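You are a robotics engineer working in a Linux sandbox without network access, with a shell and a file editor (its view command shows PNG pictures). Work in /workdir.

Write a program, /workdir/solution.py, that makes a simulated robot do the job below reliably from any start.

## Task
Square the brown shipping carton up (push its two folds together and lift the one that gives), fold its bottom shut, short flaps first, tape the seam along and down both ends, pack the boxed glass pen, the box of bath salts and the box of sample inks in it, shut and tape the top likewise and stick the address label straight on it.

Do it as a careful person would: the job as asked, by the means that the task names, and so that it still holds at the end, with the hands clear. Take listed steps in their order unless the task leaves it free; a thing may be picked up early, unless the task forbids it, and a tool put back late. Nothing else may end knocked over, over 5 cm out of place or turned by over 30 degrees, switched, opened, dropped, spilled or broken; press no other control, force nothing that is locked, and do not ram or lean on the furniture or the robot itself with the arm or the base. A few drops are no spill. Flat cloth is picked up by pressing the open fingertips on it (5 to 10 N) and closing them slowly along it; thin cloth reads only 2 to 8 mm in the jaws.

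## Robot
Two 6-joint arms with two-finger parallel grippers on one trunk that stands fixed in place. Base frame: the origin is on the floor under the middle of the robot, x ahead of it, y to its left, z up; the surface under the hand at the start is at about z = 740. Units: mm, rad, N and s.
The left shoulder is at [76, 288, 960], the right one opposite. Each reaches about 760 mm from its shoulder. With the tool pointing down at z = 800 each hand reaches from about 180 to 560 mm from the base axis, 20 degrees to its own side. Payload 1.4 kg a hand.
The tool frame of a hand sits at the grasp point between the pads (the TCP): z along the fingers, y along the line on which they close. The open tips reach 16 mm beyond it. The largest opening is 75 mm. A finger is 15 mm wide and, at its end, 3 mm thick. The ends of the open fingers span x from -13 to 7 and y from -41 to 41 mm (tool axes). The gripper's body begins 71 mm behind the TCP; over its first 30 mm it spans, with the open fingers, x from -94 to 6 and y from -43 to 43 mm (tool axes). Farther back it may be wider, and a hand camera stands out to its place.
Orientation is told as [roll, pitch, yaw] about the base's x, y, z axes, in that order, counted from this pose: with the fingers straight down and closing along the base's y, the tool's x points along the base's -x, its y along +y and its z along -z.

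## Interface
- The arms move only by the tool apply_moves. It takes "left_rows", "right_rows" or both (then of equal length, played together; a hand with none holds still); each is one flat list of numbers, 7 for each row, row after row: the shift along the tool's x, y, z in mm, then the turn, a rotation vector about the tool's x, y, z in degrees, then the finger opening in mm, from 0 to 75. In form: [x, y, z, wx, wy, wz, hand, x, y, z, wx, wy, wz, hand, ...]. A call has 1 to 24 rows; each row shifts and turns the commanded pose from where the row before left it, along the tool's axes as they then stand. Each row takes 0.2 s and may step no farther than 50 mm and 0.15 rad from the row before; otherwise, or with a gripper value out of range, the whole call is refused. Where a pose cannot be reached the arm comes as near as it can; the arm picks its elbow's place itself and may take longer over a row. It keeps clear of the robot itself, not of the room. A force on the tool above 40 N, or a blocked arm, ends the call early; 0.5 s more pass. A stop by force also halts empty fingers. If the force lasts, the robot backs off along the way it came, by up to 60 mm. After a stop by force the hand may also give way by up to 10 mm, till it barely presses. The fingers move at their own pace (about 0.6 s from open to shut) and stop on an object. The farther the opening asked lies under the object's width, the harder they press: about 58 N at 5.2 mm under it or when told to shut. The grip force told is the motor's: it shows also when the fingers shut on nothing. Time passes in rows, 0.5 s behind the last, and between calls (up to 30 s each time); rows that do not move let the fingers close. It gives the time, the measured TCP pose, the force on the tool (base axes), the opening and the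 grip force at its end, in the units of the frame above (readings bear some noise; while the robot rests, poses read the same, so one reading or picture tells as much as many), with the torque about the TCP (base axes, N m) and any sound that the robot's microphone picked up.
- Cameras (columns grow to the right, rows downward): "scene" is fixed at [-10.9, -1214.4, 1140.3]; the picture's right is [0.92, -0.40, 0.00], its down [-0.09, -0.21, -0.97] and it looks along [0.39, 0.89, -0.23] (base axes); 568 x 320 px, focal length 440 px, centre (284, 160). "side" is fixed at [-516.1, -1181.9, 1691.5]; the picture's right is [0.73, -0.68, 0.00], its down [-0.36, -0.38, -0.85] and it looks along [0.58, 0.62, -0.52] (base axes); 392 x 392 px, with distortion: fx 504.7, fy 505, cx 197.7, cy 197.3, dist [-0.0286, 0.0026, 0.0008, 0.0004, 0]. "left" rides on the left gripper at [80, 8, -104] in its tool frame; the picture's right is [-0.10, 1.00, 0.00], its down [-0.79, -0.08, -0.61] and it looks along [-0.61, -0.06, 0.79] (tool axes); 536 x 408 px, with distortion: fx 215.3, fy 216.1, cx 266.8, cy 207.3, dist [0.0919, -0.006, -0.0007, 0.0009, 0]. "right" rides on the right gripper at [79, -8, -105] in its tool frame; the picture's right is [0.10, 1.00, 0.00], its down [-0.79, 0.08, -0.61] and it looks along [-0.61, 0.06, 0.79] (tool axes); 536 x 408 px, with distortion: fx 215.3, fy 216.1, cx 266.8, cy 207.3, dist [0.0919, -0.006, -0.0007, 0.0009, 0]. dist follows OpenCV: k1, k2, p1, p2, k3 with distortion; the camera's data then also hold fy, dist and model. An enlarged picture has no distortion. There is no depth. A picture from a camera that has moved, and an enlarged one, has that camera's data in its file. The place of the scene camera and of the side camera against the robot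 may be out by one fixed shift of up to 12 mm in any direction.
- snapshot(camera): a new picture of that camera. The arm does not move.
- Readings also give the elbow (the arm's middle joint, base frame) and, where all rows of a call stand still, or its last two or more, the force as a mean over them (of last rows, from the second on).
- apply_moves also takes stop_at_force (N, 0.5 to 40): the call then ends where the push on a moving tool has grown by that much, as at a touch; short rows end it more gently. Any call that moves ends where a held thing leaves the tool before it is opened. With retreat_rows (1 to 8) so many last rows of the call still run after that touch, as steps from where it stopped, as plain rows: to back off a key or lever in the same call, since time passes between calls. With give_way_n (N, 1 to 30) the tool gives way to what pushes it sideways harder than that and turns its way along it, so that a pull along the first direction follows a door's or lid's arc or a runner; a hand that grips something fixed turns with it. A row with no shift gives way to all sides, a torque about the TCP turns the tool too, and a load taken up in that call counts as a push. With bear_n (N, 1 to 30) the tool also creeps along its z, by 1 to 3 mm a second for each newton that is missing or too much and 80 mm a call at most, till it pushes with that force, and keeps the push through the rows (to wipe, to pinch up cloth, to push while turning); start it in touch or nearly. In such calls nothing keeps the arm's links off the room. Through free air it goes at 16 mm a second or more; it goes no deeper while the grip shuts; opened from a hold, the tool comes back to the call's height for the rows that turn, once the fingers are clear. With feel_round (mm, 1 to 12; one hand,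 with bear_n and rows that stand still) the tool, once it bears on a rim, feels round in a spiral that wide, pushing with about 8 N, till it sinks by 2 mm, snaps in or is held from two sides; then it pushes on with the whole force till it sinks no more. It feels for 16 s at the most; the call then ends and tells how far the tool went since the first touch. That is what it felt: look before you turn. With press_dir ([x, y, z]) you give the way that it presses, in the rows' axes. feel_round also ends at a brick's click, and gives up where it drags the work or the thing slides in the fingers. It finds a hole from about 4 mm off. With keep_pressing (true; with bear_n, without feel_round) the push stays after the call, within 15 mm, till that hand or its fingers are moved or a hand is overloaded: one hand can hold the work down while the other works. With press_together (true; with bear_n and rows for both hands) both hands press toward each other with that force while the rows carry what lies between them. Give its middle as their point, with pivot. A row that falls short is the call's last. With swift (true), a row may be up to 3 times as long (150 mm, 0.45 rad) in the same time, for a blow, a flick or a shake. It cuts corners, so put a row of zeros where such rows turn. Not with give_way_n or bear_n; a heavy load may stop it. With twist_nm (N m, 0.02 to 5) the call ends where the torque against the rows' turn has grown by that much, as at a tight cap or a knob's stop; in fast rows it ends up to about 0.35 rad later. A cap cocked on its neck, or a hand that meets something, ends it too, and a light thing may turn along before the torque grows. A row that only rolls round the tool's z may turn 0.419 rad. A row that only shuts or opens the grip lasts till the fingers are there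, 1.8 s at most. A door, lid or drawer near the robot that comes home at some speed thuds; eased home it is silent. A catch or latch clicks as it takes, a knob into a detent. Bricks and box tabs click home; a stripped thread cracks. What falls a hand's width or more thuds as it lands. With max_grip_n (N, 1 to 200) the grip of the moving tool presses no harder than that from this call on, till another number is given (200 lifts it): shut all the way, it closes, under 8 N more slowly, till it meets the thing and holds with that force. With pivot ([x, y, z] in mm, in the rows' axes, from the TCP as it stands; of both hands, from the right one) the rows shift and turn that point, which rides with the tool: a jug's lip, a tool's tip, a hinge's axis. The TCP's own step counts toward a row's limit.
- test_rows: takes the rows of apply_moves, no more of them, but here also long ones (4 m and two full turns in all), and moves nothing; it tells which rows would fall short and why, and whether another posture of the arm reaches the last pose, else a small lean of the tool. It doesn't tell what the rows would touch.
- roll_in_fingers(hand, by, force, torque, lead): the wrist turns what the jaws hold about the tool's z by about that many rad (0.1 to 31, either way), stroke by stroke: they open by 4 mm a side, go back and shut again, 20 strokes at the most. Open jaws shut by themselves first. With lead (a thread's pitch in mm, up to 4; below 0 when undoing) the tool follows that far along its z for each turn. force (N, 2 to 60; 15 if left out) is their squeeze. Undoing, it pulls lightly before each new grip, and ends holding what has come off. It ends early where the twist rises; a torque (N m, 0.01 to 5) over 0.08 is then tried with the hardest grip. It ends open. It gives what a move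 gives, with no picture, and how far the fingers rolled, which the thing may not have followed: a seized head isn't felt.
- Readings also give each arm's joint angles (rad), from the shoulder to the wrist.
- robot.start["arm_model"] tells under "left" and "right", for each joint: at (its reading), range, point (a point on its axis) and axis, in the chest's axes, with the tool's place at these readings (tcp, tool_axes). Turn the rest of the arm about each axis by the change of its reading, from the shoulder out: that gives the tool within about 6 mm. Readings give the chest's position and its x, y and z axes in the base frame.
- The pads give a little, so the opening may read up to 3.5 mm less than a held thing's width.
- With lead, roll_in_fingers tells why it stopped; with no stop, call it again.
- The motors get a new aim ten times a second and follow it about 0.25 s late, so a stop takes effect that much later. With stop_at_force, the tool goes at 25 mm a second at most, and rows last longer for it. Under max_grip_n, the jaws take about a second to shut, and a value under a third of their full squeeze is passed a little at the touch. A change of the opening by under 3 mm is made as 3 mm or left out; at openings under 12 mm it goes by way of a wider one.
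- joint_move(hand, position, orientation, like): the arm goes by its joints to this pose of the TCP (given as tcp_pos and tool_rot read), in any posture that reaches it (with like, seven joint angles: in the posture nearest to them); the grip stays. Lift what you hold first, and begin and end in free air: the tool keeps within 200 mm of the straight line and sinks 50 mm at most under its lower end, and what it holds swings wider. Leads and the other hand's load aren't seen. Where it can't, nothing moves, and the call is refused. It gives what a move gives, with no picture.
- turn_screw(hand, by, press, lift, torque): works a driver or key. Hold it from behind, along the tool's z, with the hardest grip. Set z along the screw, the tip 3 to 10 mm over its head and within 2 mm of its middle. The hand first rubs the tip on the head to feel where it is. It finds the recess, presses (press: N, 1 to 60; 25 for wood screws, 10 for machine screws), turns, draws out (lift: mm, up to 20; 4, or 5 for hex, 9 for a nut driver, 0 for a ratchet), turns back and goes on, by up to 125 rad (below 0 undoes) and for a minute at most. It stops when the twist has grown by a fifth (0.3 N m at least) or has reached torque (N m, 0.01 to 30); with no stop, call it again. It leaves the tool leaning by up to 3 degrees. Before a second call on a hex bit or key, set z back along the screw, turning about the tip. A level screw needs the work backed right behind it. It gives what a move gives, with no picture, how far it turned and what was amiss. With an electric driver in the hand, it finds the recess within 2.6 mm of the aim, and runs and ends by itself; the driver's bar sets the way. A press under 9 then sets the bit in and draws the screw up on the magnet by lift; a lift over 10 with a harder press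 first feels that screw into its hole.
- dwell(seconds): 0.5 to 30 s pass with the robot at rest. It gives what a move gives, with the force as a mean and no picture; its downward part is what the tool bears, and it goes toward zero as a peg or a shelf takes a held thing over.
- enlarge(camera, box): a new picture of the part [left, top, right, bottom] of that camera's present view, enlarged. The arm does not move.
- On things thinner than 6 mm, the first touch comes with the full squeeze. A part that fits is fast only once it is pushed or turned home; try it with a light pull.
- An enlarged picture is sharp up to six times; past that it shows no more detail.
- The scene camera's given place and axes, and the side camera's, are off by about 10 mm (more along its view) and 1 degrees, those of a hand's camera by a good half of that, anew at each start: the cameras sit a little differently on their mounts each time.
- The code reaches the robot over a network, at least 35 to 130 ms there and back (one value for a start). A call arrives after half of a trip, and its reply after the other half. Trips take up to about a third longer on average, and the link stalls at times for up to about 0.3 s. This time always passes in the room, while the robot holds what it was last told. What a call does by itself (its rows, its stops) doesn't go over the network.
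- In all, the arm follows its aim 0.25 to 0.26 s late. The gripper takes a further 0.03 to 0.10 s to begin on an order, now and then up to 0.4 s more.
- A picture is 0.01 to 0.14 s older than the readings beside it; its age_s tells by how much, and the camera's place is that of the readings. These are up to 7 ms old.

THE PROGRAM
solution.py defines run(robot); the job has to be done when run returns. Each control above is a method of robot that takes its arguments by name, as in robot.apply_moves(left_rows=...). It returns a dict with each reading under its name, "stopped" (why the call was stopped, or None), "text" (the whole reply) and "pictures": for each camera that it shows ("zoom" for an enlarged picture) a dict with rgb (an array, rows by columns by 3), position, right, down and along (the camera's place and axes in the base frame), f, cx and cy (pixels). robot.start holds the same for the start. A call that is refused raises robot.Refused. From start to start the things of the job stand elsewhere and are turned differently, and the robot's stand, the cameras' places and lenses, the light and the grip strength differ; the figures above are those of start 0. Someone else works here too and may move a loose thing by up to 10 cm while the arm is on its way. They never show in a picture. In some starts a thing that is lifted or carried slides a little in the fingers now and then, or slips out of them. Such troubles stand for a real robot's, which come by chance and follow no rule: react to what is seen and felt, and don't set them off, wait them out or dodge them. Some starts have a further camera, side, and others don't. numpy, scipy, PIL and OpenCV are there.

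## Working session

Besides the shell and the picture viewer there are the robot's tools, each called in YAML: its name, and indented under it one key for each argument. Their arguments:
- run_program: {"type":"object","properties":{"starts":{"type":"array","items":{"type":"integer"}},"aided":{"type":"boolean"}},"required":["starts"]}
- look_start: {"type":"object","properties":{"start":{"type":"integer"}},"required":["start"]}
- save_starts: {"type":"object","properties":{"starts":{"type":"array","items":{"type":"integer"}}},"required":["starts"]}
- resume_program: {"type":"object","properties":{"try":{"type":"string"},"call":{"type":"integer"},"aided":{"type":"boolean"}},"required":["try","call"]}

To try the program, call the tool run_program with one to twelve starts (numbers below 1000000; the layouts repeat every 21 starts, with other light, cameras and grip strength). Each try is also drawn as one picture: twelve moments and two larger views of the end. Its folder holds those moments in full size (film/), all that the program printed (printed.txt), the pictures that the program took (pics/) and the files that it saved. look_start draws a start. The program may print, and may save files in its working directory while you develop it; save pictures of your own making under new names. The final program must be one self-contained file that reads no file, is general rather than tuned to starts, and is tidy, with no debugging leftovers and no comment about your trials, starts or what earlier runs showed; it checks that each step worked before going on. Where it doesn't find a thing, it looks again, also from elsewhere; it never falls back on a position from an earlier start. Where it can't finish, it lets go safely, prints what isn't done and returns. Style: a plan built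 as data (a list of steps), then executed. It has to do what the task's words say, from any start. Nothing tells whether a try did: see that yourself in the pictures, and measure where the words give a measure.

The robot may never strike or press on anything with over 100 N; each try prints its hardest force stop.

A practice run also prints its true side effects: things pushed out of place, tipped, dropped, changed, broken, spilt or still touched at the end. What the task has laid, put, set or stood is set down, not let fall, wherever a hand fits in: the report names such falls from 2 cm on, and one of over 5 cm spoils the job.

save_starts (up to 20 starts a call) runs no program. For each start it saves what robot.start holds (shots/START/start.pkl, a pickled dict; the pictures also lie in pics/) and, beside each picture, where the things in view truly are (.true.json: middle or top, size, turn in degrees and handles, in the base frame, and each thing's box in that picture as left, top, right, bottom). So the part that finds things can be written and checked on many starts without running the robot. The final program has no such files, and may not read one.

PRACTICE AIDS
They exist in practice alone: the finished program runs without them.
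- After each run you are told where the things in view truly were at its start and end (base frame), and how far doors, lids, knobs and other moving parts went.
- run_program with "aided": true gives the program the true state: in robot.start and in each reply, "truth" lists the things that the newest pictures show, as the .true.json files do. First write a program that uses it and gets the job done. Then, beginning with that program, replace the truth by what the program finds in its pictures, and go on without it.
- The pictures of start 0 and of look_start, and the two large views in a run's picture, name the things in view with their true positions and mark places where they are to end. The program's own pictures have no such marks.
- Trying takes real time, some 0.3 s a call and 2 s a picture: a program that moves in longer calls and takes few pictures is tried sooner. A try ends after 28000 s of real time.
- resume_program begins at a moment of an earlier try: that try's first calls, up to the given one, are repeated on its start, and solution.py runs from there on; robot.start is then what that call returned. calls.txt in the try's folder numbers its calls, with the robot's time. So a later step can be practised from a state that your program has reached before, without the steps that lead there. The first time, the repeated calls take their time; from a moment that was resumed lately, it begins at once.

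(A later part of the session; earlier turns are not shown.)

```bash
cd /workdir && cat src/job.py
```

```text
# ----------------------------------------------------------------------------------------------------------------------
# The job
# ----------------------------------------------------------------------------------------------------------------------

TAPING_GRASPS = [gun_grasp(True, lean) for lean in (-12, -6, 0)]
GUN_CHOICES = {(False, 30): 0, (False, 22): 0.5, (False, 14): 2, (False, 6): 5, (True, -12): 0, (True, -24): 0.3, (True, 0): 0.3, (True, 10): 2,
               (False, 35): 3, (False, 30, 10): 3, (False, 35, 12): 6, (False, 35, 20): 10, (False, 38, 26): 16, (False, 35, -12): 6}
GUN_GRASPS = [gun_grasp(*choice) for choice in GUN_CHOICES], list(GUN_CHOICES.values())
IDEAL_SITES = {SIDE: (410, -200, -5), BOTTOM: (430, -170, 3), TOP: (450, -165, 3)}
SLANTS = (40, 33)                                                 # by how much the carton may be turned for taping
SHIFTS = np.array(sorted(np.mgrid[-120:121:15, -120:76:15, 0:1].reshape(3, -1).T, key=lambda shift: np.hypot(shift[0], 1.3 * shift[1])))
TURNED_SHIFTS = (SHIFTS[:, None] + np.outer([0, -8, 8], Z)).reshape(-1, 3)
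UNSEEN = [Box(pose(), [0, -1100, 0], [1200, 500, TABLE + 80]), Box(pose(), [-300, 420, 0], [1200, 600, 2000]),
          Box(pose([550, 0, TABLE], rot(Y, 22)), [0, -650, 0], [300, 20, 310])]           # kept clear of till the room is known


NO_ROOM = "there is no room to work in"


def shut(carton):
    return carton.folded(WALLS, carton.up, 90)


def roomiest(sites, suits, leeways=(9, 4, 0)):
    """The first of these sites that suits even if the carton misses it by as much as may be."""
    misses = np.array([[1, 0.6, -0.25], [1, 0.6, 0.25], [-1, -0.6, 0], [0, 0, 0]])
    return first((site for leeway in leeways for site in sites if all(map(suits, site + leeway * misses))), NO_ROOM)


class Job:
    """For each step, a method that does it and one that tells whether it is done."""

    def __init__(self, robot):
        rig = self.rig = Rig(robot)
        self.calibration, self.sight, self.hands = Calibration(rig), Sight(rig), Handling(rig)
        self.carrying = Carrying(rig, self.sight)
        self.packing, self.taping, self.labelling = Packing(rig, self.carrying), Taping(rig, self.hands), Labelling(rig, self.hands)
        self.goods = {thing.name: thing for thing in (boxed("pen", "purple", [200, 44, 33], 1.0), boxed("bath salts", "yellow", [100, 55, 40], 2.0),
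                                                      boxed("inks", "teal", [80, 52, 45], 1.5))}
        self.gun, self.label = Gun(), Label()
        self.sites, self.slants = {}, {}                           # where the carton is squared and each end closed, how it is taped
        self.stands, self.landings = {}, {}                        # where it can be tumbled, where it shall be when an end has come up
        self.moved, self.packed, self.label_laid, self.attempt = set(), set(), False, 0
        rig.obstacles["unseen"] = UNSEEN

    def see_carton(self):
        """The carton, looked at anew if it has been touched."""
        hands = self.hands
        if hands.guesses:
            hands.place_carton(self.sight.measure(hands.guesses, hands.bent))
            hands.guesses = []
        return hands.carton

    # Getting to know the place

    def find_mounts(self):
        for arm in self.rig.arms:
            if not arm.mounted and not arm.find_mount(self.rig.look(arm)):
                arm.find_mount(self.sight.scan(arm.name, (250, 600), (-400, 100)))

    def mounts_found(self):
        return all(arm.mounted for arm in self.rig.arms)

    def calibrate(self):
        rig, calibration = self.rig, self.calibration
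        for arm in (rig.right, rig.left):
            calibration.add(rig.look(arm))
        for arm in (rig.right, rig.left):
            rig.park(rig.other(arm))
            for _ in range(14):
                if calibration.count(arm) >= 8:
                    break
                view = calibration.next_view(arm) if calibration.views else None
                if view is None:
                    calibration.add(self.sight.scan(arm.name, (250, 700), (-500, 50)))
                else:
                    rig.travel(arm, view)
                    calibration.add(rig.look(arm))

    def calibrated(self):
        return all(self.calibration.count(arm) >= 7 for arm in self.rig.arms)

    def survey(self):
        sight = self.sight
        pictures = self.calibration.pictures() + [sight.scan(*area) for area in AREAS[:4]]
        carton = lying_carton(self.calibration.carton, 2)
        sight.table = table = find_table(pictures, carton.corners()[:, 0].min())
        self.rig.obstacles["room"] = room_boxes(table, first([find_board(pictures, table)], "the board with the instructions is not found"))
        for thing in [self.label, self.gun, *self.goods.values()]:
            sight.search(thing, pictures)
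        self.hands.place_carton(carton)
        self.calibration.views.clear()
        del self.rig.obstacles["unseen"]

    def surveyed(self):
        return self.hands.carton is not None

    # Making room

    def plan_taping(self, carton, grasps=TAPING_GRASPS):
        for grasp in grasps:
            with self.rig.right.supposing(**load_of(self.gun, grasp), grip=self.gun.width), self.rig.without(self.gun.name):
                strip = self.taping.plan(shut(carton), grasp)
            if strip:
                return strip
        return None

    def plan_closing(self, carton):
        """How to fold the long flaps, where the seam can be taped as well; or None."""
        return self.plan_taping(carton) and self.hands.plan_folding(carton.folded(SHORT_WALLS, carton.up, 90), LONG_WALLS)

    def suits_lying(self, carton):
        """Whether the carton can be squared and stood up from where it lies."""
        hands = self.hands
        return (self.sight.on_table(carton.frame[:3, 3], 70) and hands.plan_bending(carton, raising(2))
                and hands.plan_bending(carton, overbending(64)) and self.plan_tumble(carton, BOTTOM, 3))

    def suits_closing(self, carton, slant, leeway):
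        """Whether the standing carton can be closed at its site, also if it stands a little nearer or farther."""
        hands, slanted = self.hands, [carton.at([carton.site[0] + off, carton.site[1], slant]) for off in (0, -leeway, leeway)]
        return (self.sight.on_table(carton.frame[:3, 3], 90) and hands.has_room([carton, *slanted], 10) and all(map(self.plan_taping, slanted))
                and (carton.up == BOTTOM or self.labelling.plan(shut(slanted[0]), self.label.frame))
                and hands.plan_push(carton, slanted[0]) and hands.plan_folding(carton, SHORT_WALLS) and self.plan_closing(slanted[0]))

    def suits_turning(self, carton):
        """Whether the carton, with its bottom shut, can be stood upright from where it lies."""
        return self.plan_turn(carton, carton.at(carton.site, TOP))

    def handover_spots(self, thing):
        """Places where a box may be set down for the right hand, and how awkward they are for it."""
        spots = np.array([thing.lying(x, y, yaw) for x in range(240, 541, 20) for y in range(-40, 181, 20) for yaw in range(0, 360, 15)])
        spots = spots[self.carrying.room_at(thing, spots) > 10]
        return spots, self.carrying.rate(self.rig.right, thing, spots, packing_grasps(thing)).min(axis=1)

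    def suits_packing(self, carton, spots):
        """Whether the right hand can pack the carton at its site, with so many places beside it to take each box from."""
        with self.rig.without(carton=carton.boxes()):
            return self.sight.on_table(carton.frame[:3, 3], 85) and self.hands.has_room([carton], 10) and all(
                (self.handover_spots(thing)[1] < 10).sum() >= spots and self.packing.plan(carton, thing, packing_grasps(thing)[0])
                for thing in self.goods.values())

    def choose_sites(self):
        """Chooses where the carton shall lie and stand, as if the gun and the goods were out of the way."""
        tube, sites, stands = Carton(np.eye(4)), self.sites, self.stands
        tray = tube.folded(WALLS, BOTTOM, 90)
        with self.rig.without(self.gun.name, *self.goods):
            for up, carton in ((TOP, tray), (BOTTOM, tube)):
                choices = ((site, slant, leeway) for leeway in (12, 0) for site in IDEAL_SITES[up] + SHIFTS for slant in SLANTS)
                sites[up], self.slants[up], _ = first((c for c in choices if self.suits_closing(carton.at(c[0], up), *c[1:])), NO_ROOM)
            choices = (site for spots in (14, 2) for site in sites[TOP] + SHIFTS[:90] if self.suits_packing(tray.at(site, TOP), spots))
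            self.landings = {BOTTOM: sites[BOTTOM], TOP: first(choices, NO_ROOM)}
            stands[TOP] = roomiest(self.landings[TOP] + TURNED_SHIFTS, lambda site: self.suits_turning(tray.at(site, SIDE)))
            stands[BOTTOM] = roomiest(sites[BOTTOM] + TURNED_SHIFTS, lambda site: self.plan_tumble(tray.at(site, BOTTOM), TOP, 1))
            sites[SIDE] = roomiest(IDEAL_SITES[SIDE] + TURNED_SHIFTS[:300], lambda site: self.suits_lying(tube.at(site, SIDE)), (16, 9, 3))

    def sites_chosen(self):
        return SIDE in self.sites

    def crowding(self, thing, frames):
        """For frames of a thing, by how many mm it reaches into the space that the hands need round the carton."""
        frames, balls, (xs, ys, _) = np.reshape(frames, (-1, 4, 4)), thing.balls(), np.transpose([*self.sites.values(), *self.stands.values(), *self.landings.values()])
        space = Box(pose(), [-500, ys.min() - 330, 0], [xs.max() + 180, ys.max() + 300, 2000])
        centres = balls[:, :3] @ frames[:, :3, :3].transpose(0, 2, 1) + frames[:, None, :3, 3]
        return np.maximum((balls[:, 3] - space.distance(centres)).max(axis=1), 0)

    def crowding_goods(self):
        return [thing for thing in self.goods.values() if thing.name not in self.moved and self.crowding(thing, thing.frame) > 0]

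    def move_goods(self, thing, spots, costs, dragging):
        """The left hand takes a box to the best of these spots. Tells whether it can."""
        choices = np.array([(flipped, lean, roll) for flipped in (0, 1) for lean in range(-40, 41, 10) for roll in (0, -8, 8, -15, 15)])
        grasps, awkward = [box_grasp(thing, *choice) for choice in choices], np.abs(choices) ** [1, 1, 3] @ [0, 0.05, 0.007]
        if dragging and (self.carrying.rate(self.rig.left, thing, thing.frame, grasps) + awkward).min() > 12:
            self.carrying.drag(self.rig.left, thing, grasps, awkward)
        return self.carrying.move(self.rig.left, thing, grasps, awkward, spots, costs)

    def clear_goods(self):
        while self.crowding_goods():
            for dragging, thing in product((False, True), sorted(self.crowding_goods(), key=lambda thing: -thing.frame[1, 3])):
                spots = np.array([thing.lying(x, y, yaw) for x in range(240, 661, 30) for y in range(100, 431, 25) for yaw in range(0, 360, 30)])
                if self.move_goods(thing, spots, self.crowding(thing, spots) / 3 - spots[:, 1, 3] / 60 + thing.span(spots, X) / 60, dragging):
                    self.moved.add(thing.name)
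                    break
            else:
                raise Trouble("the goods cannot be moved out of the way")

    def goods_clear(self):
        return not self.crowding_goods()

    def lay_gun_ready(self):
        """Lays the gun out of the way and so that the right hand can take it in the grasp for taping."""
        gun, right = self.gun, self.rig.right
        spots = np.array([gun.lying(x, y, yaw) for x in range(300, 661, 30) for y in range(-800, -439, 30) for yaw in range(0, 360, 12)])
        costs = self.carrying.rate(right, gun, spots, TAPING_GRASPS).max(axis=1) + self.crowding(gun, spots) / 3
        if not self.carrying.move(right, gun, *GUN_GRASPS, spots, costs):
            raise Trouble("the tape gun cannot be laid ready")
        self.moved.add(gun.name)

    def gun_ready(self):
        gun = self.gun
        within_reach = np.isfinite(self.carrying.rate(self.rig.right, gun, gun.frame, TAPING_GRASPS)).all()
        return within_reach and (gun.name in self.moved or not self.crowding(gun, gun.frame))

    def return_gun(self):
        spots = [nudged(self.gun.home, [x, y, yaw]) for x in (0, -12, 12) for y in (0, -12, 12) for yaw in (0, -8, 8)]
        costs = np.array([sum(gap(spot, self.gun.home)) for spot in spots])
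        if not self.carrying.move(self.rig.right, self.gun, *GUN_GRASPS, spots, costs):
            raise Trouble("the tape gun cannot be put back")

    def gun_returned(self):
        return self.gun.home is None or np.less(gap(self.gun.frame, self.gun.home), (28, 15)).all()

    # Squaring the carton, and turning it

    def slide(self):
        self.hands.expect(self.hands.carton)
        carton = self.see_carton()
        goal = lying_carton(bed_of(carton.copy(corner=90).at(self.sites[SIDE])), carton.corner)
        self.hands.slide(first([self.hands.plan_slide(carton, goal)], "the hands cannot slide the carton"))

    def slid(self):
        carton = self.see_carton()
        near = np.less(gap(bed_of(carton), bed_of(carton.copy(corner=90).at(self.sites[SIDE]))), np.multiply([20, 6], 1 + self.attempt / 2)).all()
        return near and self.suits_lying(lying_carton(bed_of(carton), 90))

    def bend(self, phases):
        carton = self.see_carton()
        self.hands.bend(first([self.hands.plan_bending(carton, phases(carton.corner))], "the hands cannot reach the carton's folds"))

    def open_up(self):
        if self.see_carton().corner < 8 and not self.slid():
            self.slide()
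        self.bend(raising)

    def opened_up(self):
        return self.see_carton().corner > 50

    def square(self):
        self.bend(overbending if self.opened_up() else raising)

    def squared(self):
        return self.see_carton().corner > 85

    def slanted(self, end):
        return np.r_[self.sites[end][:2], self.slants[end]]

    def arrange(self, planner, site):
        """Pushes the standing carton to a site, and gives the planner's plan for it there."""
        for attempt in range(5):
            carton = self.see_carton()
            plan = (np.abs(carton.site - site) < np.multiply([20, 20, 7], 1 + attempt / 2)).all() and planner(carton)
            if plan:
                return plan
            if (np.abs(carton.site - site) < [6, 6, 3]).all():
                break
            pushes = (self.hands.plan_push(carton, carton.at(site + shift)) for shift in SHIFTS[:13])
            self.hands.push(first(pushes, "the hands cannot turn the carton"))
        raise Trouble("the carton does not come to where the hands can work on it")

    def plan_turn(self, carton, goal):
        return self.sight.on_table(np.array([carton.frame, goal.frame])[:, :3, 3], [[65], [85]]).all() and self.hands.plan_tumble(carton, goal)

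    def plan_tumble(self, carton, toward, choices=13):
        """How to give the carton the next quarter turn toward having an end uppermost, or None."""
        stand, landing = self.stands[toward], self.landings[toward]
        if carton.up == SIDE:
            sites = [*np.linspace(landing, stand, int(np.linalg.norm(landing - stand) / 20), False), *stand + SHIFTS[:choices]]
            goals = (carton.at(site, toward) for site in sites)
        else:
            goals = (goal for site in stand + SHIFTS[:choices] for goal in [carton.at(site, SIDE)] if toward == BOTTOM or self.suits_turning(goal))
        return next(filter(None, (self.plan_turn(carton, goal) for goal in goals)), None)

    def turn_over(self, up):
        """Tumbles the carton by quarter turns till this end of it is uppermost."""
        for _ in range(2):
            carton, planner = self.see_carton(), partial(self.plan_tumble, toward=up)
            if carton.up == SIDE and not self.squared():
                self.square()
            elif carton.up == SIDE:
                self.hands.tumble(first([planner(carton)], "the hands cannot turn the carton over"))
            elif carton.up != up:
                self.hands.tumble(self.arrange(planner, self.stands[carton.up]))

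    def turned_over(self, up):
        return self.see_carton().up == up

    # Closing an end

    def lowest(self, walls, end):
        """The angle of the less folded of two flaps."""
        return min(self.see_carton().flaps[wall, end] for wall in walls)

    def fold_short_flaps(self, end):
        self.hands.fold(self.arrange(partial(self.hands.plan_folding, walls=SHORT_WALLS), self.sites[end]))

    def short_flaps_folded(self, end):
        return self.lowest(SHORT_WALLS, end) > 82

    def fold_long_flaps(self, end):
        plan = self.arrange(self.plan_closing, self.slanted(end))
        if not self.hands.fold(plan):
            self.fold_short_flaps(end)

    def long_flaps_folded(self, end):
        return self.lowest(LONG_WALLS, end) > 40

    def tape(self, end):
        rig, gun = self.rig, self.gun
        if not self.long_flaps_folded(end):
            self.fold_long_flaps(end)
        if not self.gun_ready():
            self.lay_gun_ready()
        self.carrying.take(rig.right, gun, self.arrange(self.plan_taping, self.slanted(end)).grasp)
        for _ in range(2):
            self.carrying.regard(rig.right)
            strip = first([self.plan_taping(self.hands.carton, [gun.grasp])], "the gun cannot be drawn over the carton")
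            rig.travel(rig.right, strip.start)
        self.taping.tape(strip, shut(self.hands.carton))
        self.carrying.set_down(rig.right, gun.frame)

    def taped(self, end):
        if self.lowest(LONG_WALLS, end) > 80 and self.sight.taped(self.hands.carton):
            return True
        if self.lowest(LONG_WALLS, end) > 80:
            self.hands.expect(self.hands.carton.folded(LONG_WALLS, end, SET * 90), bent=[(wall, end) for wall in LONG_WALLS])
        return False

    # Packing and labelling

    def pack(self, name):
        thing, right, carrying = self.goods[name], self.rig.right, self.carrying
        grasps = packing_grasps(thing)
        self.arrange(partial(self.packing.plan, thing=thing, grasp=grasps[0]), self.landings[TOP])
        if carrying.rate(right, thing, thing.frame, grasps).min() > 10:
            if not self.move_goods(thing, *self.handover_spots(thing), True):
                raise Trouble(f"the left hand cannot pass the {name} to the right one")
        carrying.take(right, thing, grasps[carrying.rate(right, thing, thing.frame, grasps).argmin()])
        self.packing.lower(self.hands.carton, thing)
        self.hands.expect(self.hands.carton)
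        if self.sight.inside(right, thing, self.hands.carton):
            self.packed.add(name)
        else:
            self.sight.search(thing)

    def is_packed(self, name):
        return name in self.packed

    def stick_label(self):
        rig, label, labelling = self.rig, self.label, self.labelling
        if self.label_laid and self.label_on_carton() is None:
            self.sight.search(label)
            self.label_laid = False
        if not self.label_laid:
            self.arrange(partial(labelling.plan, label=label.frame), self.slanted(TOP))
            rig.park(rig.right)
            self.sight.inspect(rig.left, label)
            plan = first([labelling.plan(self.hands.carton, label.frame)], "the label cannot be reached")
            labelling.take(plan.take)
            self.label_laid = True
            labelling.lay(plan.lay, plan.pin)
        carton = self.hands.carton
        self.hands.expect(carton)
        labelling.dab(first([labelling.plan_dabbing(carton, seam_of(carton) @ LABEL_SPOT)], "the label cannot be pressed on"))

    def label_on_carton(self):
        """By how many degrees the label on the carton is askew, or None where it isn't seen there."""
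        spot = seam_of(self.see_carton()) @ LABEL_SPOT
        for arm, elevations in product(self.rig.arms[::-1], ((60, 88), (40, 65))):
            frame = found_near(self.label, [self.rig.watch(arm, self.label.marks(spot)[0].corners(), (180, 260), elevations)], spot, 30)
            self.note("label seen", frame is not None and gap(frame, spot))
            if frame is not None:
                return gap(frame, spot)[1]
        return None

    def labelled(self):
        askew = self.label_on_carton() if self.label_laid else None
        return askew is not None and askew < 10

    def let_go(self):
        self.carrying.recover()

    def hands_empty(self):
        return not self.carrying.loads

    def clear_hands(self):
        for arm in self.rig.arms:
            self.rig.park(arm)

    def hands_clear(self):
        return all(np.abs(arm.q - PARKED[arm.name]).max() < 0.3 for arm in self.rig.arms)


Step = namedtuple("Step", "name do done arguments", defaults=[()])
TRIES = 5


def closing(name, end):
    return [Step(f"fold the short flaps of the {name}", Job.fold_short_flaps, Job.short_flaps_folded, [end]),
            Step(f"fold the long flaps of the {name}", Job.fold_long_flaps, Job.long_flaps_folded, [end]),
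            Step(f"tape the {name}", Job.tape, Job.taped, [end])]


TIDYING = [Step("set down what the hands hold", Job.let_go, Job.hands_empty),
           Step("put the tape gun back", Job.return_gun, Job.gun_returned),
           Step("take the hands clear", Job.clear_hands, Job.hands_clear)]
PLAN = [Step("find how the cameras sit on the hands", Job.find_mounts, Job.mounts_found),
        Step("find the carton and calibrate the arms on it", Job.calibrate, Job.calibrated),
        Step("find the table and the things on it", Job.survey, Job.surveyed),
        Step("choose where to work", Job.choose_sites, Job.sites_chosen),
        Step("move the goods out of the way", Job.clear_goods, Job.goods_clear),
        Step("lay the tape gun ready", Job.lay_gun_ready, Job.gun_ready),
        Step("slide the flat carton to its site", Job.slide, Job.slid),
        Step("push the carton's folds together", Job.open_up, Job.opened_up),
        Step("square the carton", Job.square, Job.squared),
        Step("stand the carton bottom up", Job.turn_over, Job.turned_over, [BOTTOM]),
        *closing("bottom", BOTTOM),
        Step("stand the carton upright", Job.turn_over, Job.turned_over, [TOP]),
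        *(Step(f"pack the {name}", Job.pack, Job.is_packed, [name]) for name in SEATS),
        *closing("top", TOP),
        Step("stick the label on", Job.stick_label, Job.labelled)]


def work(job, step):
    """Does a step until its check is passed. Tells whether it was."""
    troubled = False
    for attempt in range(TRIES + 1):
        try:
            if troubled:
                job.carrying.recover()
            job.attempt, job.rig.squeeze, troubled = attempt, 1.5 * attempt * troubled, False
            if step.done(job, *step.arguments):
                return True
            if attempt < TRIES:
                step.do(job, *step.arguments)
        except Exception as trouble:
            print(f"{step.name}: {trouble}")
            troubled = True
    return False


def run(robot):
    job, undone = Job(robot), list(PLAN)
    while undone and work(job, undone[0]):
        undone.pop(0)
    undone += [step for step in TIDYING if not work(job, step)]
    print("Not done: " + "; ".join(step.name for step in undone) if undone else "Done.")
```

```bash
cd /workdir && cat src/taping.py src/label.py src/packing.py src/carton.py
```

```text
# ----------------------------------------------------------------------------------------------------------------------
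# Taping a seam
# ----------------------------------------------------------------------------------------------------------------------

ROLLER, ROLLER_RADIUS = np.array([142, -49.5, 0]), 12.0
WALL_REACH, TAIL = LENGTH / 2 + BOARD + ROLLER_RADIUS, 44.0
Strip = namedtuple("Strip", "seam grasp start hold brace slopes")


def gun_at(seam, along_it, above, slope):
    """The gun's frame with its roller's axle at a place by the seam and its handle raised by a slope in degrees."""
    turned = seam[:3, :3] @ axes(-Y, X) @ rot(Z, -slope)
    return pose(apply(seam, [along_it, 0, above]) - turned @ ROLLER, turned)


def blade_reach(slope):
    """Where along the seam the roller is when the gun leans on the left wall with its blade."""
    return -LENGTH / 2 - BOARD - max(ROLLER_RADIUS, 25.5 * np.sin(np.radians(slope)) - 10 * np.cos(np.radians(slope)))


STATIONS = [(WALL_REACH + 30, -TAIL), (WALL_REACH, -TAIL), (WALL_REACH, 0), (100, 12), (50, 12),
            (0, 12), (-50, 12), (-100, 12), (-WALL_REACH, 0), (-WALL_REACH, -TAIL), (blade_reach(50), -TAIL)]


class Taping:
    """The right hand draws the gun up the right wall, along the seam and down the left wall; the left holds the carton."""

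    def __init__(self, rig, hands):
        self.rig, self.hands = rig, hands

    def plan(self, shut, grasp):
        """How to tape this carton with the gun in this grasp, or None."""
        rig, seam = self.rig, seam_of(shut)
        scene = dict(ignore=("carton", "table"), touched=[shut.boxes()] * 5)
        slopes = np.arange(0, 91, 10)
        layers = [[gun_at(seam, *station, slope) @ grasp for slope in slopes] for station in STATIONS]
        costs, best = np.zeros((len(STATIONS), len(slopes))), None
        costs[:3, :-1] = costs[3, :-3] = costs[10, slopes != 50] = np.inf
        for finish in slopes[2:5]:
            costs[7:10] = np.where(slopes == finish, 0, np.inf)
            gun = rig.plan(rig.right, layers, costs, np.abs(slopes[:, None] - slopes) <= 30, ignore=("carton", "arm"), grip=22)
            if gun is None:
                continue
            for spot in ([-40, 0, 0], [-50, 30, 0], [-50, 62, 0]):
                points = apply(seam, spot) + np.outer([25, 0, 0, 0, 0], Z)
                brace = rig.plan(rig.left, **fingertip_layers(points, np.tile(Z, (5, 1)), 52), **scene,
                                 others=gun.qs[[7, 7, 8, 9, 10]], grip=0, thrust=-15 * Z)
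                if brace and (best is None or gun.cost + brace.cost + spot[1] / 10 < best[0]):
                    best = gun.cost + brace.cost + spot[1] / 10, gun, brace
        if best is None:
            return None
        _, gun, brace = best
        turns, links, leans = paired_turns([0, 180], np.arange(-56, 57, 8))
        faces = np.array([seam @ pose([-55, 0, above], axes(-Y, X)) for above in (60, 30, 0, 0)])
        hold = rig.plan(rig.left, faces[:, None] @ touching(0 * Y, Y, turns), ((np.abs(leans) - 40) / 25) ** 2, links, **scene,
                        others=gun.qs[[0, 0, 2, 4]], grip=75, thrust=-15 * Z)
        return hold and Strip(seam, grasp, gun.qs[0], hold, brace, slopes[gun.picks])

    def roll(self, seam, grasp, keys, **options):
        """Takes the roller through places, each with the gun's slope and its push along the seam and upward.

        Gives where the roller has got to, by the seam."""
        arm, at = self.rig.right, apply(inv(grasp), ROLLER)
        self.rig.straight({arm: [gun_at(seam, *key[:3]) @ grasp for key in keys]},
                          {arm: [seam[:3, :3] @ [key[3], 0, key[4]] for key in keys]}, at=at, **{"step": 8, **options})
        self.note("roller", keys[-1], apply(inv(seam) @ arm.tool, at))
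        return apply(inv(seam) @ arm.tool, at)

    def stick(self, roll, along_it, above, slope):
        """Presses the roller on a wall until tape is heard to come off the roll. Gives the push that it took."""
        for push in -np.sign(along_it) * np.array([5, 6.5, 8]):
            self.rig.heard = ""
            roll([(along_it, above, slope, push, 0), (along_it, above - 8 * np.sign(push), slope, push, 0)], rows=4)
            if "rip" in self.rig.heard:
                return push
        raise Trouble("the tape does not stick")

    def tape(self, strip, shut):
        rig, (seam, grasp, _, hold, brace, slopes) = self.rig, strip
        left, right, lengthwise = rig.left, rig.right, seam[:3, 0]
        roll = partial(self.roll, seam, grasp)
        self.hands.expect(shut)
        self.hands.go_to({left: hold}, {left: 75})
        rig.straight({left: [hold.poses[1], blend(hold.poses[1], hold.poses[2], 0.5), hold.poses[2]]}, {left: np.outer([-2, -8, -14], Z)}, rows=4)
        self.hands.place_carton(shut)
        rig.fingers({left: 44})

        roll([(WALL_REACH + 8, -TAIL - 8, 90, 0, 0)])
        rig.settle(right, at=apply(inv(grasp), ROLLER))
        rig.straight({left: hold.poses[2]}, {left: -15 * Z + 2.5 * lengthwise}, rows=2)
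        roll([(WALL_REACH, -TAIL - 8, 90, 0, 0)], rows=3)
        push = self.stick(roll, WALL_REACH, -TAIL - 8, 90)
        roll([(WALL_REACH, -10, 90, push, 0)], step=5)
        for above in (-4, 0, 4, 8, 12):
            if roll([(WALL_REACH, above, 90, push, 0)], rows=2)[0] < WALL_REACH - 11:
                break
        on_top = [(*station, slope, 0, -6) for station, slope in zip(STATIONS[3:8], slopes[3:8])]
        roll(on_top[:2], rows=4)
        rig.straight({left: hold.poses[[2, 0]]}, rows=3)
        rig.park(left)
        roll(on_top[2:])

        slope = slopes[9]
        self.hands.go_to({left: brace})
        rig.straight({left: brace.poses[[1, 1]]}, {left: [0 * Z, -15 * Z - 2 * lengthwise]}, rows=4)
        self.note("braced")
        for along_it in (-110, -116, -121, -126, -131, -136):
            if roll([(along_it, 12, slope, 0, -4.5)], rows=2)[2] < 2:
                break
        push = self.stick(roll, -WALL_REACH, -8, slope)
        roll([(-WALL_REACH, -TAIL - 4, slope, push, 0)], step=5)
        rig.heard = ""
        for slope in (46, 52, 58):
            roll([(blade_reach(slope), -TAIL - 4, slope, 3, 0)], degrees=3)
            if "snap" in rig.heard:
                break
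        roll([(blade_reach(slope) - 8, -TAIL - 4, slope, 0, 0)], rows=3)
        rig.straight({left: brace.poses[[1, 0]]}, rows=3)
        rig.park(left)
        for off in (40, 80, 130):
            if "snap" not in rig.heard:
                roll([(-WALL_REACH - off, -TAIL - 4, 72, 0, 0)], degrees=4)
        rig.straight({right: shifted(right.target, 70 * Z - 25 * lengthwise)})
# ----------------------------------------------------------------------------------------------------------------------
# The label
# ----------------------------------------------------------------------------------------------------------------------

LABEL_LENGTH, PINCHED = 114.0, 14.0
LABEL_SPOT = pose([-8, -18, 0])                                   # in the frame of the seam
Pinch = namedtuple("Pinch", "swing side")
PINCHES = [Pinch(swing, side) for swing in (-15, 0, -28, 15, -40, 28) for side in (-1, 1)]
Sticking = namedtuple("Sticking", "take lay pin dab")


def pinching(label, pinch, pitch, raised=0.0):
    """The tool's pose with the label's near end between the fingertips, raised about its far end by so many degrees."""
    tip = LABEL_LENGTH / 2 * X - (LABEL_LENGTH - PINCHED) * rot(Y, raised)[:, 0]
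    return label @ pose(tip, rot(Y, pitch) @ rot(Z, pinch.swing) @ axes(X, pinch.side * Y)) @ pose(-TIP)


class Labelling:
    """The left hand takes the label and lays it on the carton, the right one pins it, and the left one dabs it down."""

    def __init__(self, rig, hands):
        self.rig, self.hands = rig, hands

    def plan_taking(self, label, pinch):
        ways = [[at @ pose(-35 * Z), at, pinching(label, pinch, pitch, 25), shifted(at, 70 * Z - 20 * label[:3, 0])]
                for pitch in (0, 10, 20, 30) for at in [pinching(label, pinch, pitch)]]
        return self.rig.choose(self.rig.left, ways, np.array([0, 1, 3, 12]), grip=14, room=2, ignore=("label", "arm"))

    def plan_dabbing(self, carton, spot):
        turns, links, leans = paired_turns([0, 180], np.arange(-56, 57, 8))
        faces = np.array([spot @ pose([x, 0, above], axes(-Y, X)) for x, above in ((50, 20), (50, 0), (-50, 0), (-50, 12))])
        return self.rig.plan(self.rig.left, faces[:, None] @ touching(0 * Y, Y, turns), ((np.abs(leans) - 30) / 25) ** 2,
                             links, grip=56, ignore=("carton", "arm"), touched=[carton.boxes()] * 4)

    def plan(self, carton, label):
        """The ways of both hands for sticking this label on the carton, or None."""
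        rig, walls, spot, best = self.rig, carton.boxes(), seam_of(carton) @ LABEL_SPOT, None
        points = apply(spot, [[44, 0, 25], [44, 0, 0], [5, 0, 0], [5, 0, 25]])
        dab = self.plan_dabbing(carton, spot)
        for pinch in PINCHES if dab else ():
            take = self.plan_taking(label, pinch)
            ways = [[shifted(pinching(spot, pinch, pitch, 50), 25 * Z)] + [pinching(spot, pinch, pitch, raised) for raised in (45, 30, 17, 6)]
                    + [pinching(spot, pinch, pitch, 6) @ pose(-40 * Z)] for pitch in (28, 34, 40)]
            lay = take and rig.choose(rig.left, ways, np.array([0, 1, 4]), grip=8, ignore=("carton", "arm"), touched=[walls] * 6, room=2)
            with rig.left.supposing(grip=8):
                pin = lay and rig.plan(rig.right, **fingertip_layers(points, np.tile(Z, (4, 1)), 55), grip=0, thrust=-5 * Z,
                                       ignore=("carton",), touched=[walls] * 4, others=lay.qs[[4] * 4])
            cost = pin and take.cost + lay.cost + pin.cost + abs(pinch.swing) / 8
            if pin and (best is None or cost < best[0]):
                best = cost, Sticking(take, lay, pin, dab)

    def take(self, way):
        rig, left = self.rig, self.rig.left
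        self.hands.go_to({left: way}, {left: 14})
        rig.straight({left: way.poses[1]}, step=8)
        rig.settle(left, within=1.2)
        rig.fingers({left: 0})
        rig.straight({left: way.poses[2:]}, step=8)
        self.note("label taken")

    def press(self, arm, at, force):
        """Comes down on a place from just above it, and presses."""
        self.rig.straight({arm: [shifted(at, 10 * Z), at, at]}, {arm: np.outer([0, 0, -force], Z)}, rows=2)

    def lift(self, arm):
        self.rig.straight({arm: [arm.target, shifted(arm.target, 10 * Z)]}, rows=2)

    def lay(self, lay, pin):
        rig, (left, right) = self.rig, self.rig.arms
        with left.supposing(held=np.array([[0, 0, z, 42] for z in (45, 80)])):
            self.hands.go_to({left: lay})
        rig.straight({left: lay.poses[1]}, step=8)
        rig.settle(left, within=1.2)
        rig.straight({left: lay.poses[2:5]}, step=6)
        self.note("laid")
        self.hands.go_to({right: pin})
        self.press(right, pin.poses[1], 5)
        self.lift(right)
        self.press(right, pin.poses[2], 5)
        self.note("pinned")
        rig.fingers({left: 8})
        rig.straight({left: lay.poses[5]}, step=4)
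        self.lift(right)
        rig.straight({right: pin.poses[3]})
        rig.park(right)

    def dab(self, way):
        """Presses the label on with the left fingertips, place by place."""
        left = self.rig.left
        for opening in (16, 56):
            self.hands.go_to({left: way}, {left: opening})
            for share in np.linspace(0, 1, 6):
                self.press(left, blend(way.poses[1], way.poses[2], share), 7)
                self.lift(left)
            self.note("dabbed")
# ----------------------------------------------------------------------------------------------------------------------
# Packing
# ----------------------------------------------------------------------------------------------------------------------

Seat = namedtuple("Seat", "across above turned lean off_centre depth")
SEATS = {"pen": Seat(48, 0, 0, 20, -4, 7), "bath salts": Seat(-15, 0, 0, 0, -4, 9), "inks": Seat(-15, 40, 90, 0, 13, 6)}
Descent = namedtuple("Descent", "way end")


def floor_of(carton):
    """The frame on the upright carton's floor, with x along it to the robot's right."""
    return seam_of(carton) @ pose(-Z * (HEIGHT - BOARD))


def packing_grasps(thing):
    return [box_grasp(thing, flipped, 0, 0, *SEATS[thing.name][-2:]) for flipped in (False, True)]


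class Packing:
    """The right hand lowers the goods into the carton."""

    def __init__(self, rig, carrying):
        self.rig, self.carrying = rig, carrying

    def plan(self, carton, thing, grasp):
        """How the hand takes a thing down between the open flaps to its seat, or None.

        A leaning box is set on its near edge, and settles when it is let go."""
        arm, seat, floor, best = self.rig.right, SEATS[thing.name], floor_of(carton), None
        walls = [box for name, box in carton.panels().items() if name[-1] != BOTTOM]
        places, leans = np.mgrid[-45:46:7.5, -10:36:5].reshape(2, -1)
        heights = np.linspace(235, seat.above + 110, 5)
        for flip in (0, 180):
            end = pose([0, seat.across, seat.above + thing.size[2] / 2], rot(Z, seat.turned + flip))
            leaning = turn([0, seat.across - thing.size[1] / 2, seat.above], X, seat.lean) @ end @ grasp
            layers = [poses_of(np.column_stack([np.full(len(places), leaning[0, 3]), places, np.full(len(places), height)]),
                               spun(X, np.radians(leans - seat.lean)) @ leaning[:3, :3]) for height in heights]
            layers += [np.tile(shifted(leaning, above * (Z - Y * np.tan(np.radians(seat.lean)))), (len(places), 1, 1)) for above in (44, 0)]
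            with arm.supposing(**load_of(thing, grasp)):
                way = self.rig.plan(arm, floor @ np.array(layers), touched=[walls] * len(layers), grip=thing.width + 6, room=-8,
                                    ignore=("carton", "table", "arm", *SEATS))
            if way and (best is None or way.cost < best.way.cost):
                best = Descent(way, floor @ end)
        return best

    def lower(self, carton, thing):
        rig, arm, no_way = self.rig, self.rig.right, f"the hand finds no way into the carton with the {thing.name}"
        rig.travel(arm, first([self.plan(carton, thing, thing.grasp)], no_way).way.qs[0])
        self.carrying.regard(arm)
        way, end = first([self.plan(carton, thing, thing.grasp)], no_way)
        rig.travel(arm, way.qs[0])
        rig.settle(arm)
        rig.straight({arm: [*way.poses[1:-1], blend(way.poses[-2], way.poses[-1], 0.8)]}, step=12, degrees=3)
        self.note("lowered")
        if not rig.settle(arm):
            rig.straight({arm: way.poses[-2::-1]}, step=15, degrees=4)
            raise Trouble(f"something is in the way of the {thing.name}")
        rig.straight({arm: way.poses[-1]}, {arm: -(thing.weight + 0.5) * Z}, rows=3, at=arm.middle)
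        self.carrying.let_go(arm, 10)
        thing.frame = end
        rig.straight({arm: way.poses[-2::-1]}, step=15, degrees=4)
# ----------------------------------------------------------------------------------------------------------------------
# The carton
# ----------------------------------------------------------------------------------------------------------------------

LENGTH, WIDTH, HEIGHT, FLAP, BOARD = 230.0, 150.0, 111.0, 76.0, 3.5
WALLS = ("front", "right", "back", "left")
SHORT_WALLS, LONG_WALLS = ("left", "right"), ("front", "back")
TOP, SIDE, BOTTOM = 1, 0, -1


class Carton:
    """The carton's frame lies in its middle, x toward its right wall and z toward its top.

    The corner angle is 0 when it is flat and 90 when it is square; a flap's angle is 0 in line with its wall
    and 90 when it is shut."""

    def __init__(self, frame, corner=90.0, flaps=None):
        self.frame, self.corner = frame, corner
        self.flaps = dict(flaps or {(wall, end): 0.0 for wall in WALLS for end in (TOP, BOTTOM)})

    def copy(self, frame=None, corner=None):
        return Carton(self.frame if frame is None else frame, self.corner if corner is None else corner, self.flaps)

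    @property
    def up(self):
        """What is uppermost: its top, a side or its bottom."""
        return int(round(self.frame[2, 2]))

    @property
    def site(self):
        """Where its middle is, and how far its length is turned from the robot's right."""
        return np.array([*self.frame[:2, 3], wrap(heading(self.frame[:, 0]) + 90)])

    def at(self, site, up=None):
        """The same carton at another site, or with another part uppermost."""
        up = self.up if up is None else up
        return self.copy(flat(*site) @ pose(r=axes(up * Z if up else X, -Y))).rested()

    def folded(self, walls, end, angle):
        """The same carton with the flaps of these walls at an angle."""
        return Carton(self.frame, self.corner, {**self.flaps, **{(wall, end): angle for wall in walls}})

    def wall(self, name):
        """The frame in the middle of a wall's board, with y pointing out of the carton and z toward its top."""
        across = rot(Z, -self.corner)[:, 0]
        middle, turned = {"front": (-across * WIDTH / 2, 0), "right": (X * LENGTH / 2, -self.corner),
                          "back": (across * WIDTH / 2, 180), "left": (-X * LENGTH / 2, 180 - self.corner)}[name]
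        return self.frame @ pose(middle, rot(Z, turned)) @ pose(Y * BOARD / 2)

    def flap(self, name, end, angle=None):
        """The frame in the middle of a flap's crease, with y on its outer side and z toward its free edge."""
        angle = self.flaps[name, end] if angle is None else angle
        height = HEIGHT / 2 - (BOARD if name in SHORT_WALLS else 0)
        return self.wall(name) @ pose(Z * end * height, np.diag([end, 1.0, end]) @ rot(X, angle))

    def short_wall(self, side):
        """The short wall on the robot's left (1) or right (-1)."""
        return max(SHORT_WALLS, key=lambda name: side * self.wall(name)[1, 3])

    def long_wall(self, side):
        """The long wall that is farther from the robot (1) or nearer (-1)."""
        return max(LONG_WALLS, key=lambda name: side * self.wall(name)[0, 3])

    def panels(self):
        """A box for each wall and flap."""
        boxes = {}
        for name in WALLS:
            half = np.array([WIDTH, BOARD, HEIGHT - 2 * BOARD] if name in SHORT_WALLS else [LENGTH, BOARD, HEIGHT]) / 2
            boxes[name] = Box(self.wall(name), -half, half)
            for end in (TOP, BOTTOM):
                boxes[name, end] = Box(self.flap(name, end), [3 - half[0], -BOARD / 2, 0], [half[0] - 3, BOARD / 2, FLAP])
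        return boxes

    def boxes(self):
        return list(self.panels().values())

    def corners(self):
        return np.vstack([box.corners() for box in self.boxes()])

    def rested(self):
        """The same carton, lowered or raised on to the table."""
        return self.copy(shifted(self.frame, Z * (TABLE - self.corners()[:, 2].min())))


def lying_carton(bed, corner):
    """The carton on its front wall, whose middle is at a frame on the table, with its x along the frame's."""
    across = WIDTH / 2 * rot(Y, -corner)[:, 0]
    return Carton(bed @ pose(across + BOARD * Z, axes(Y, X)), corner)


def bed_of(carton):
    """The frame on the table under the middle of the lying carton's front wall."""
    return flat(*apply(carton.frame, rot(Z, -carton.corner)[:, 0] * -WIDTH / 2)[:2], carton.site[2] - 90)


def seam_of(carton):
    """The frame in the middle of the standing carton's upper face, with x along the seam to the robot's right."""
    return flat(*carton.site[:2], carton.site[2] - 90, carton.frame[2, 3] + (HEIGHT + BOARD) / 2)
```

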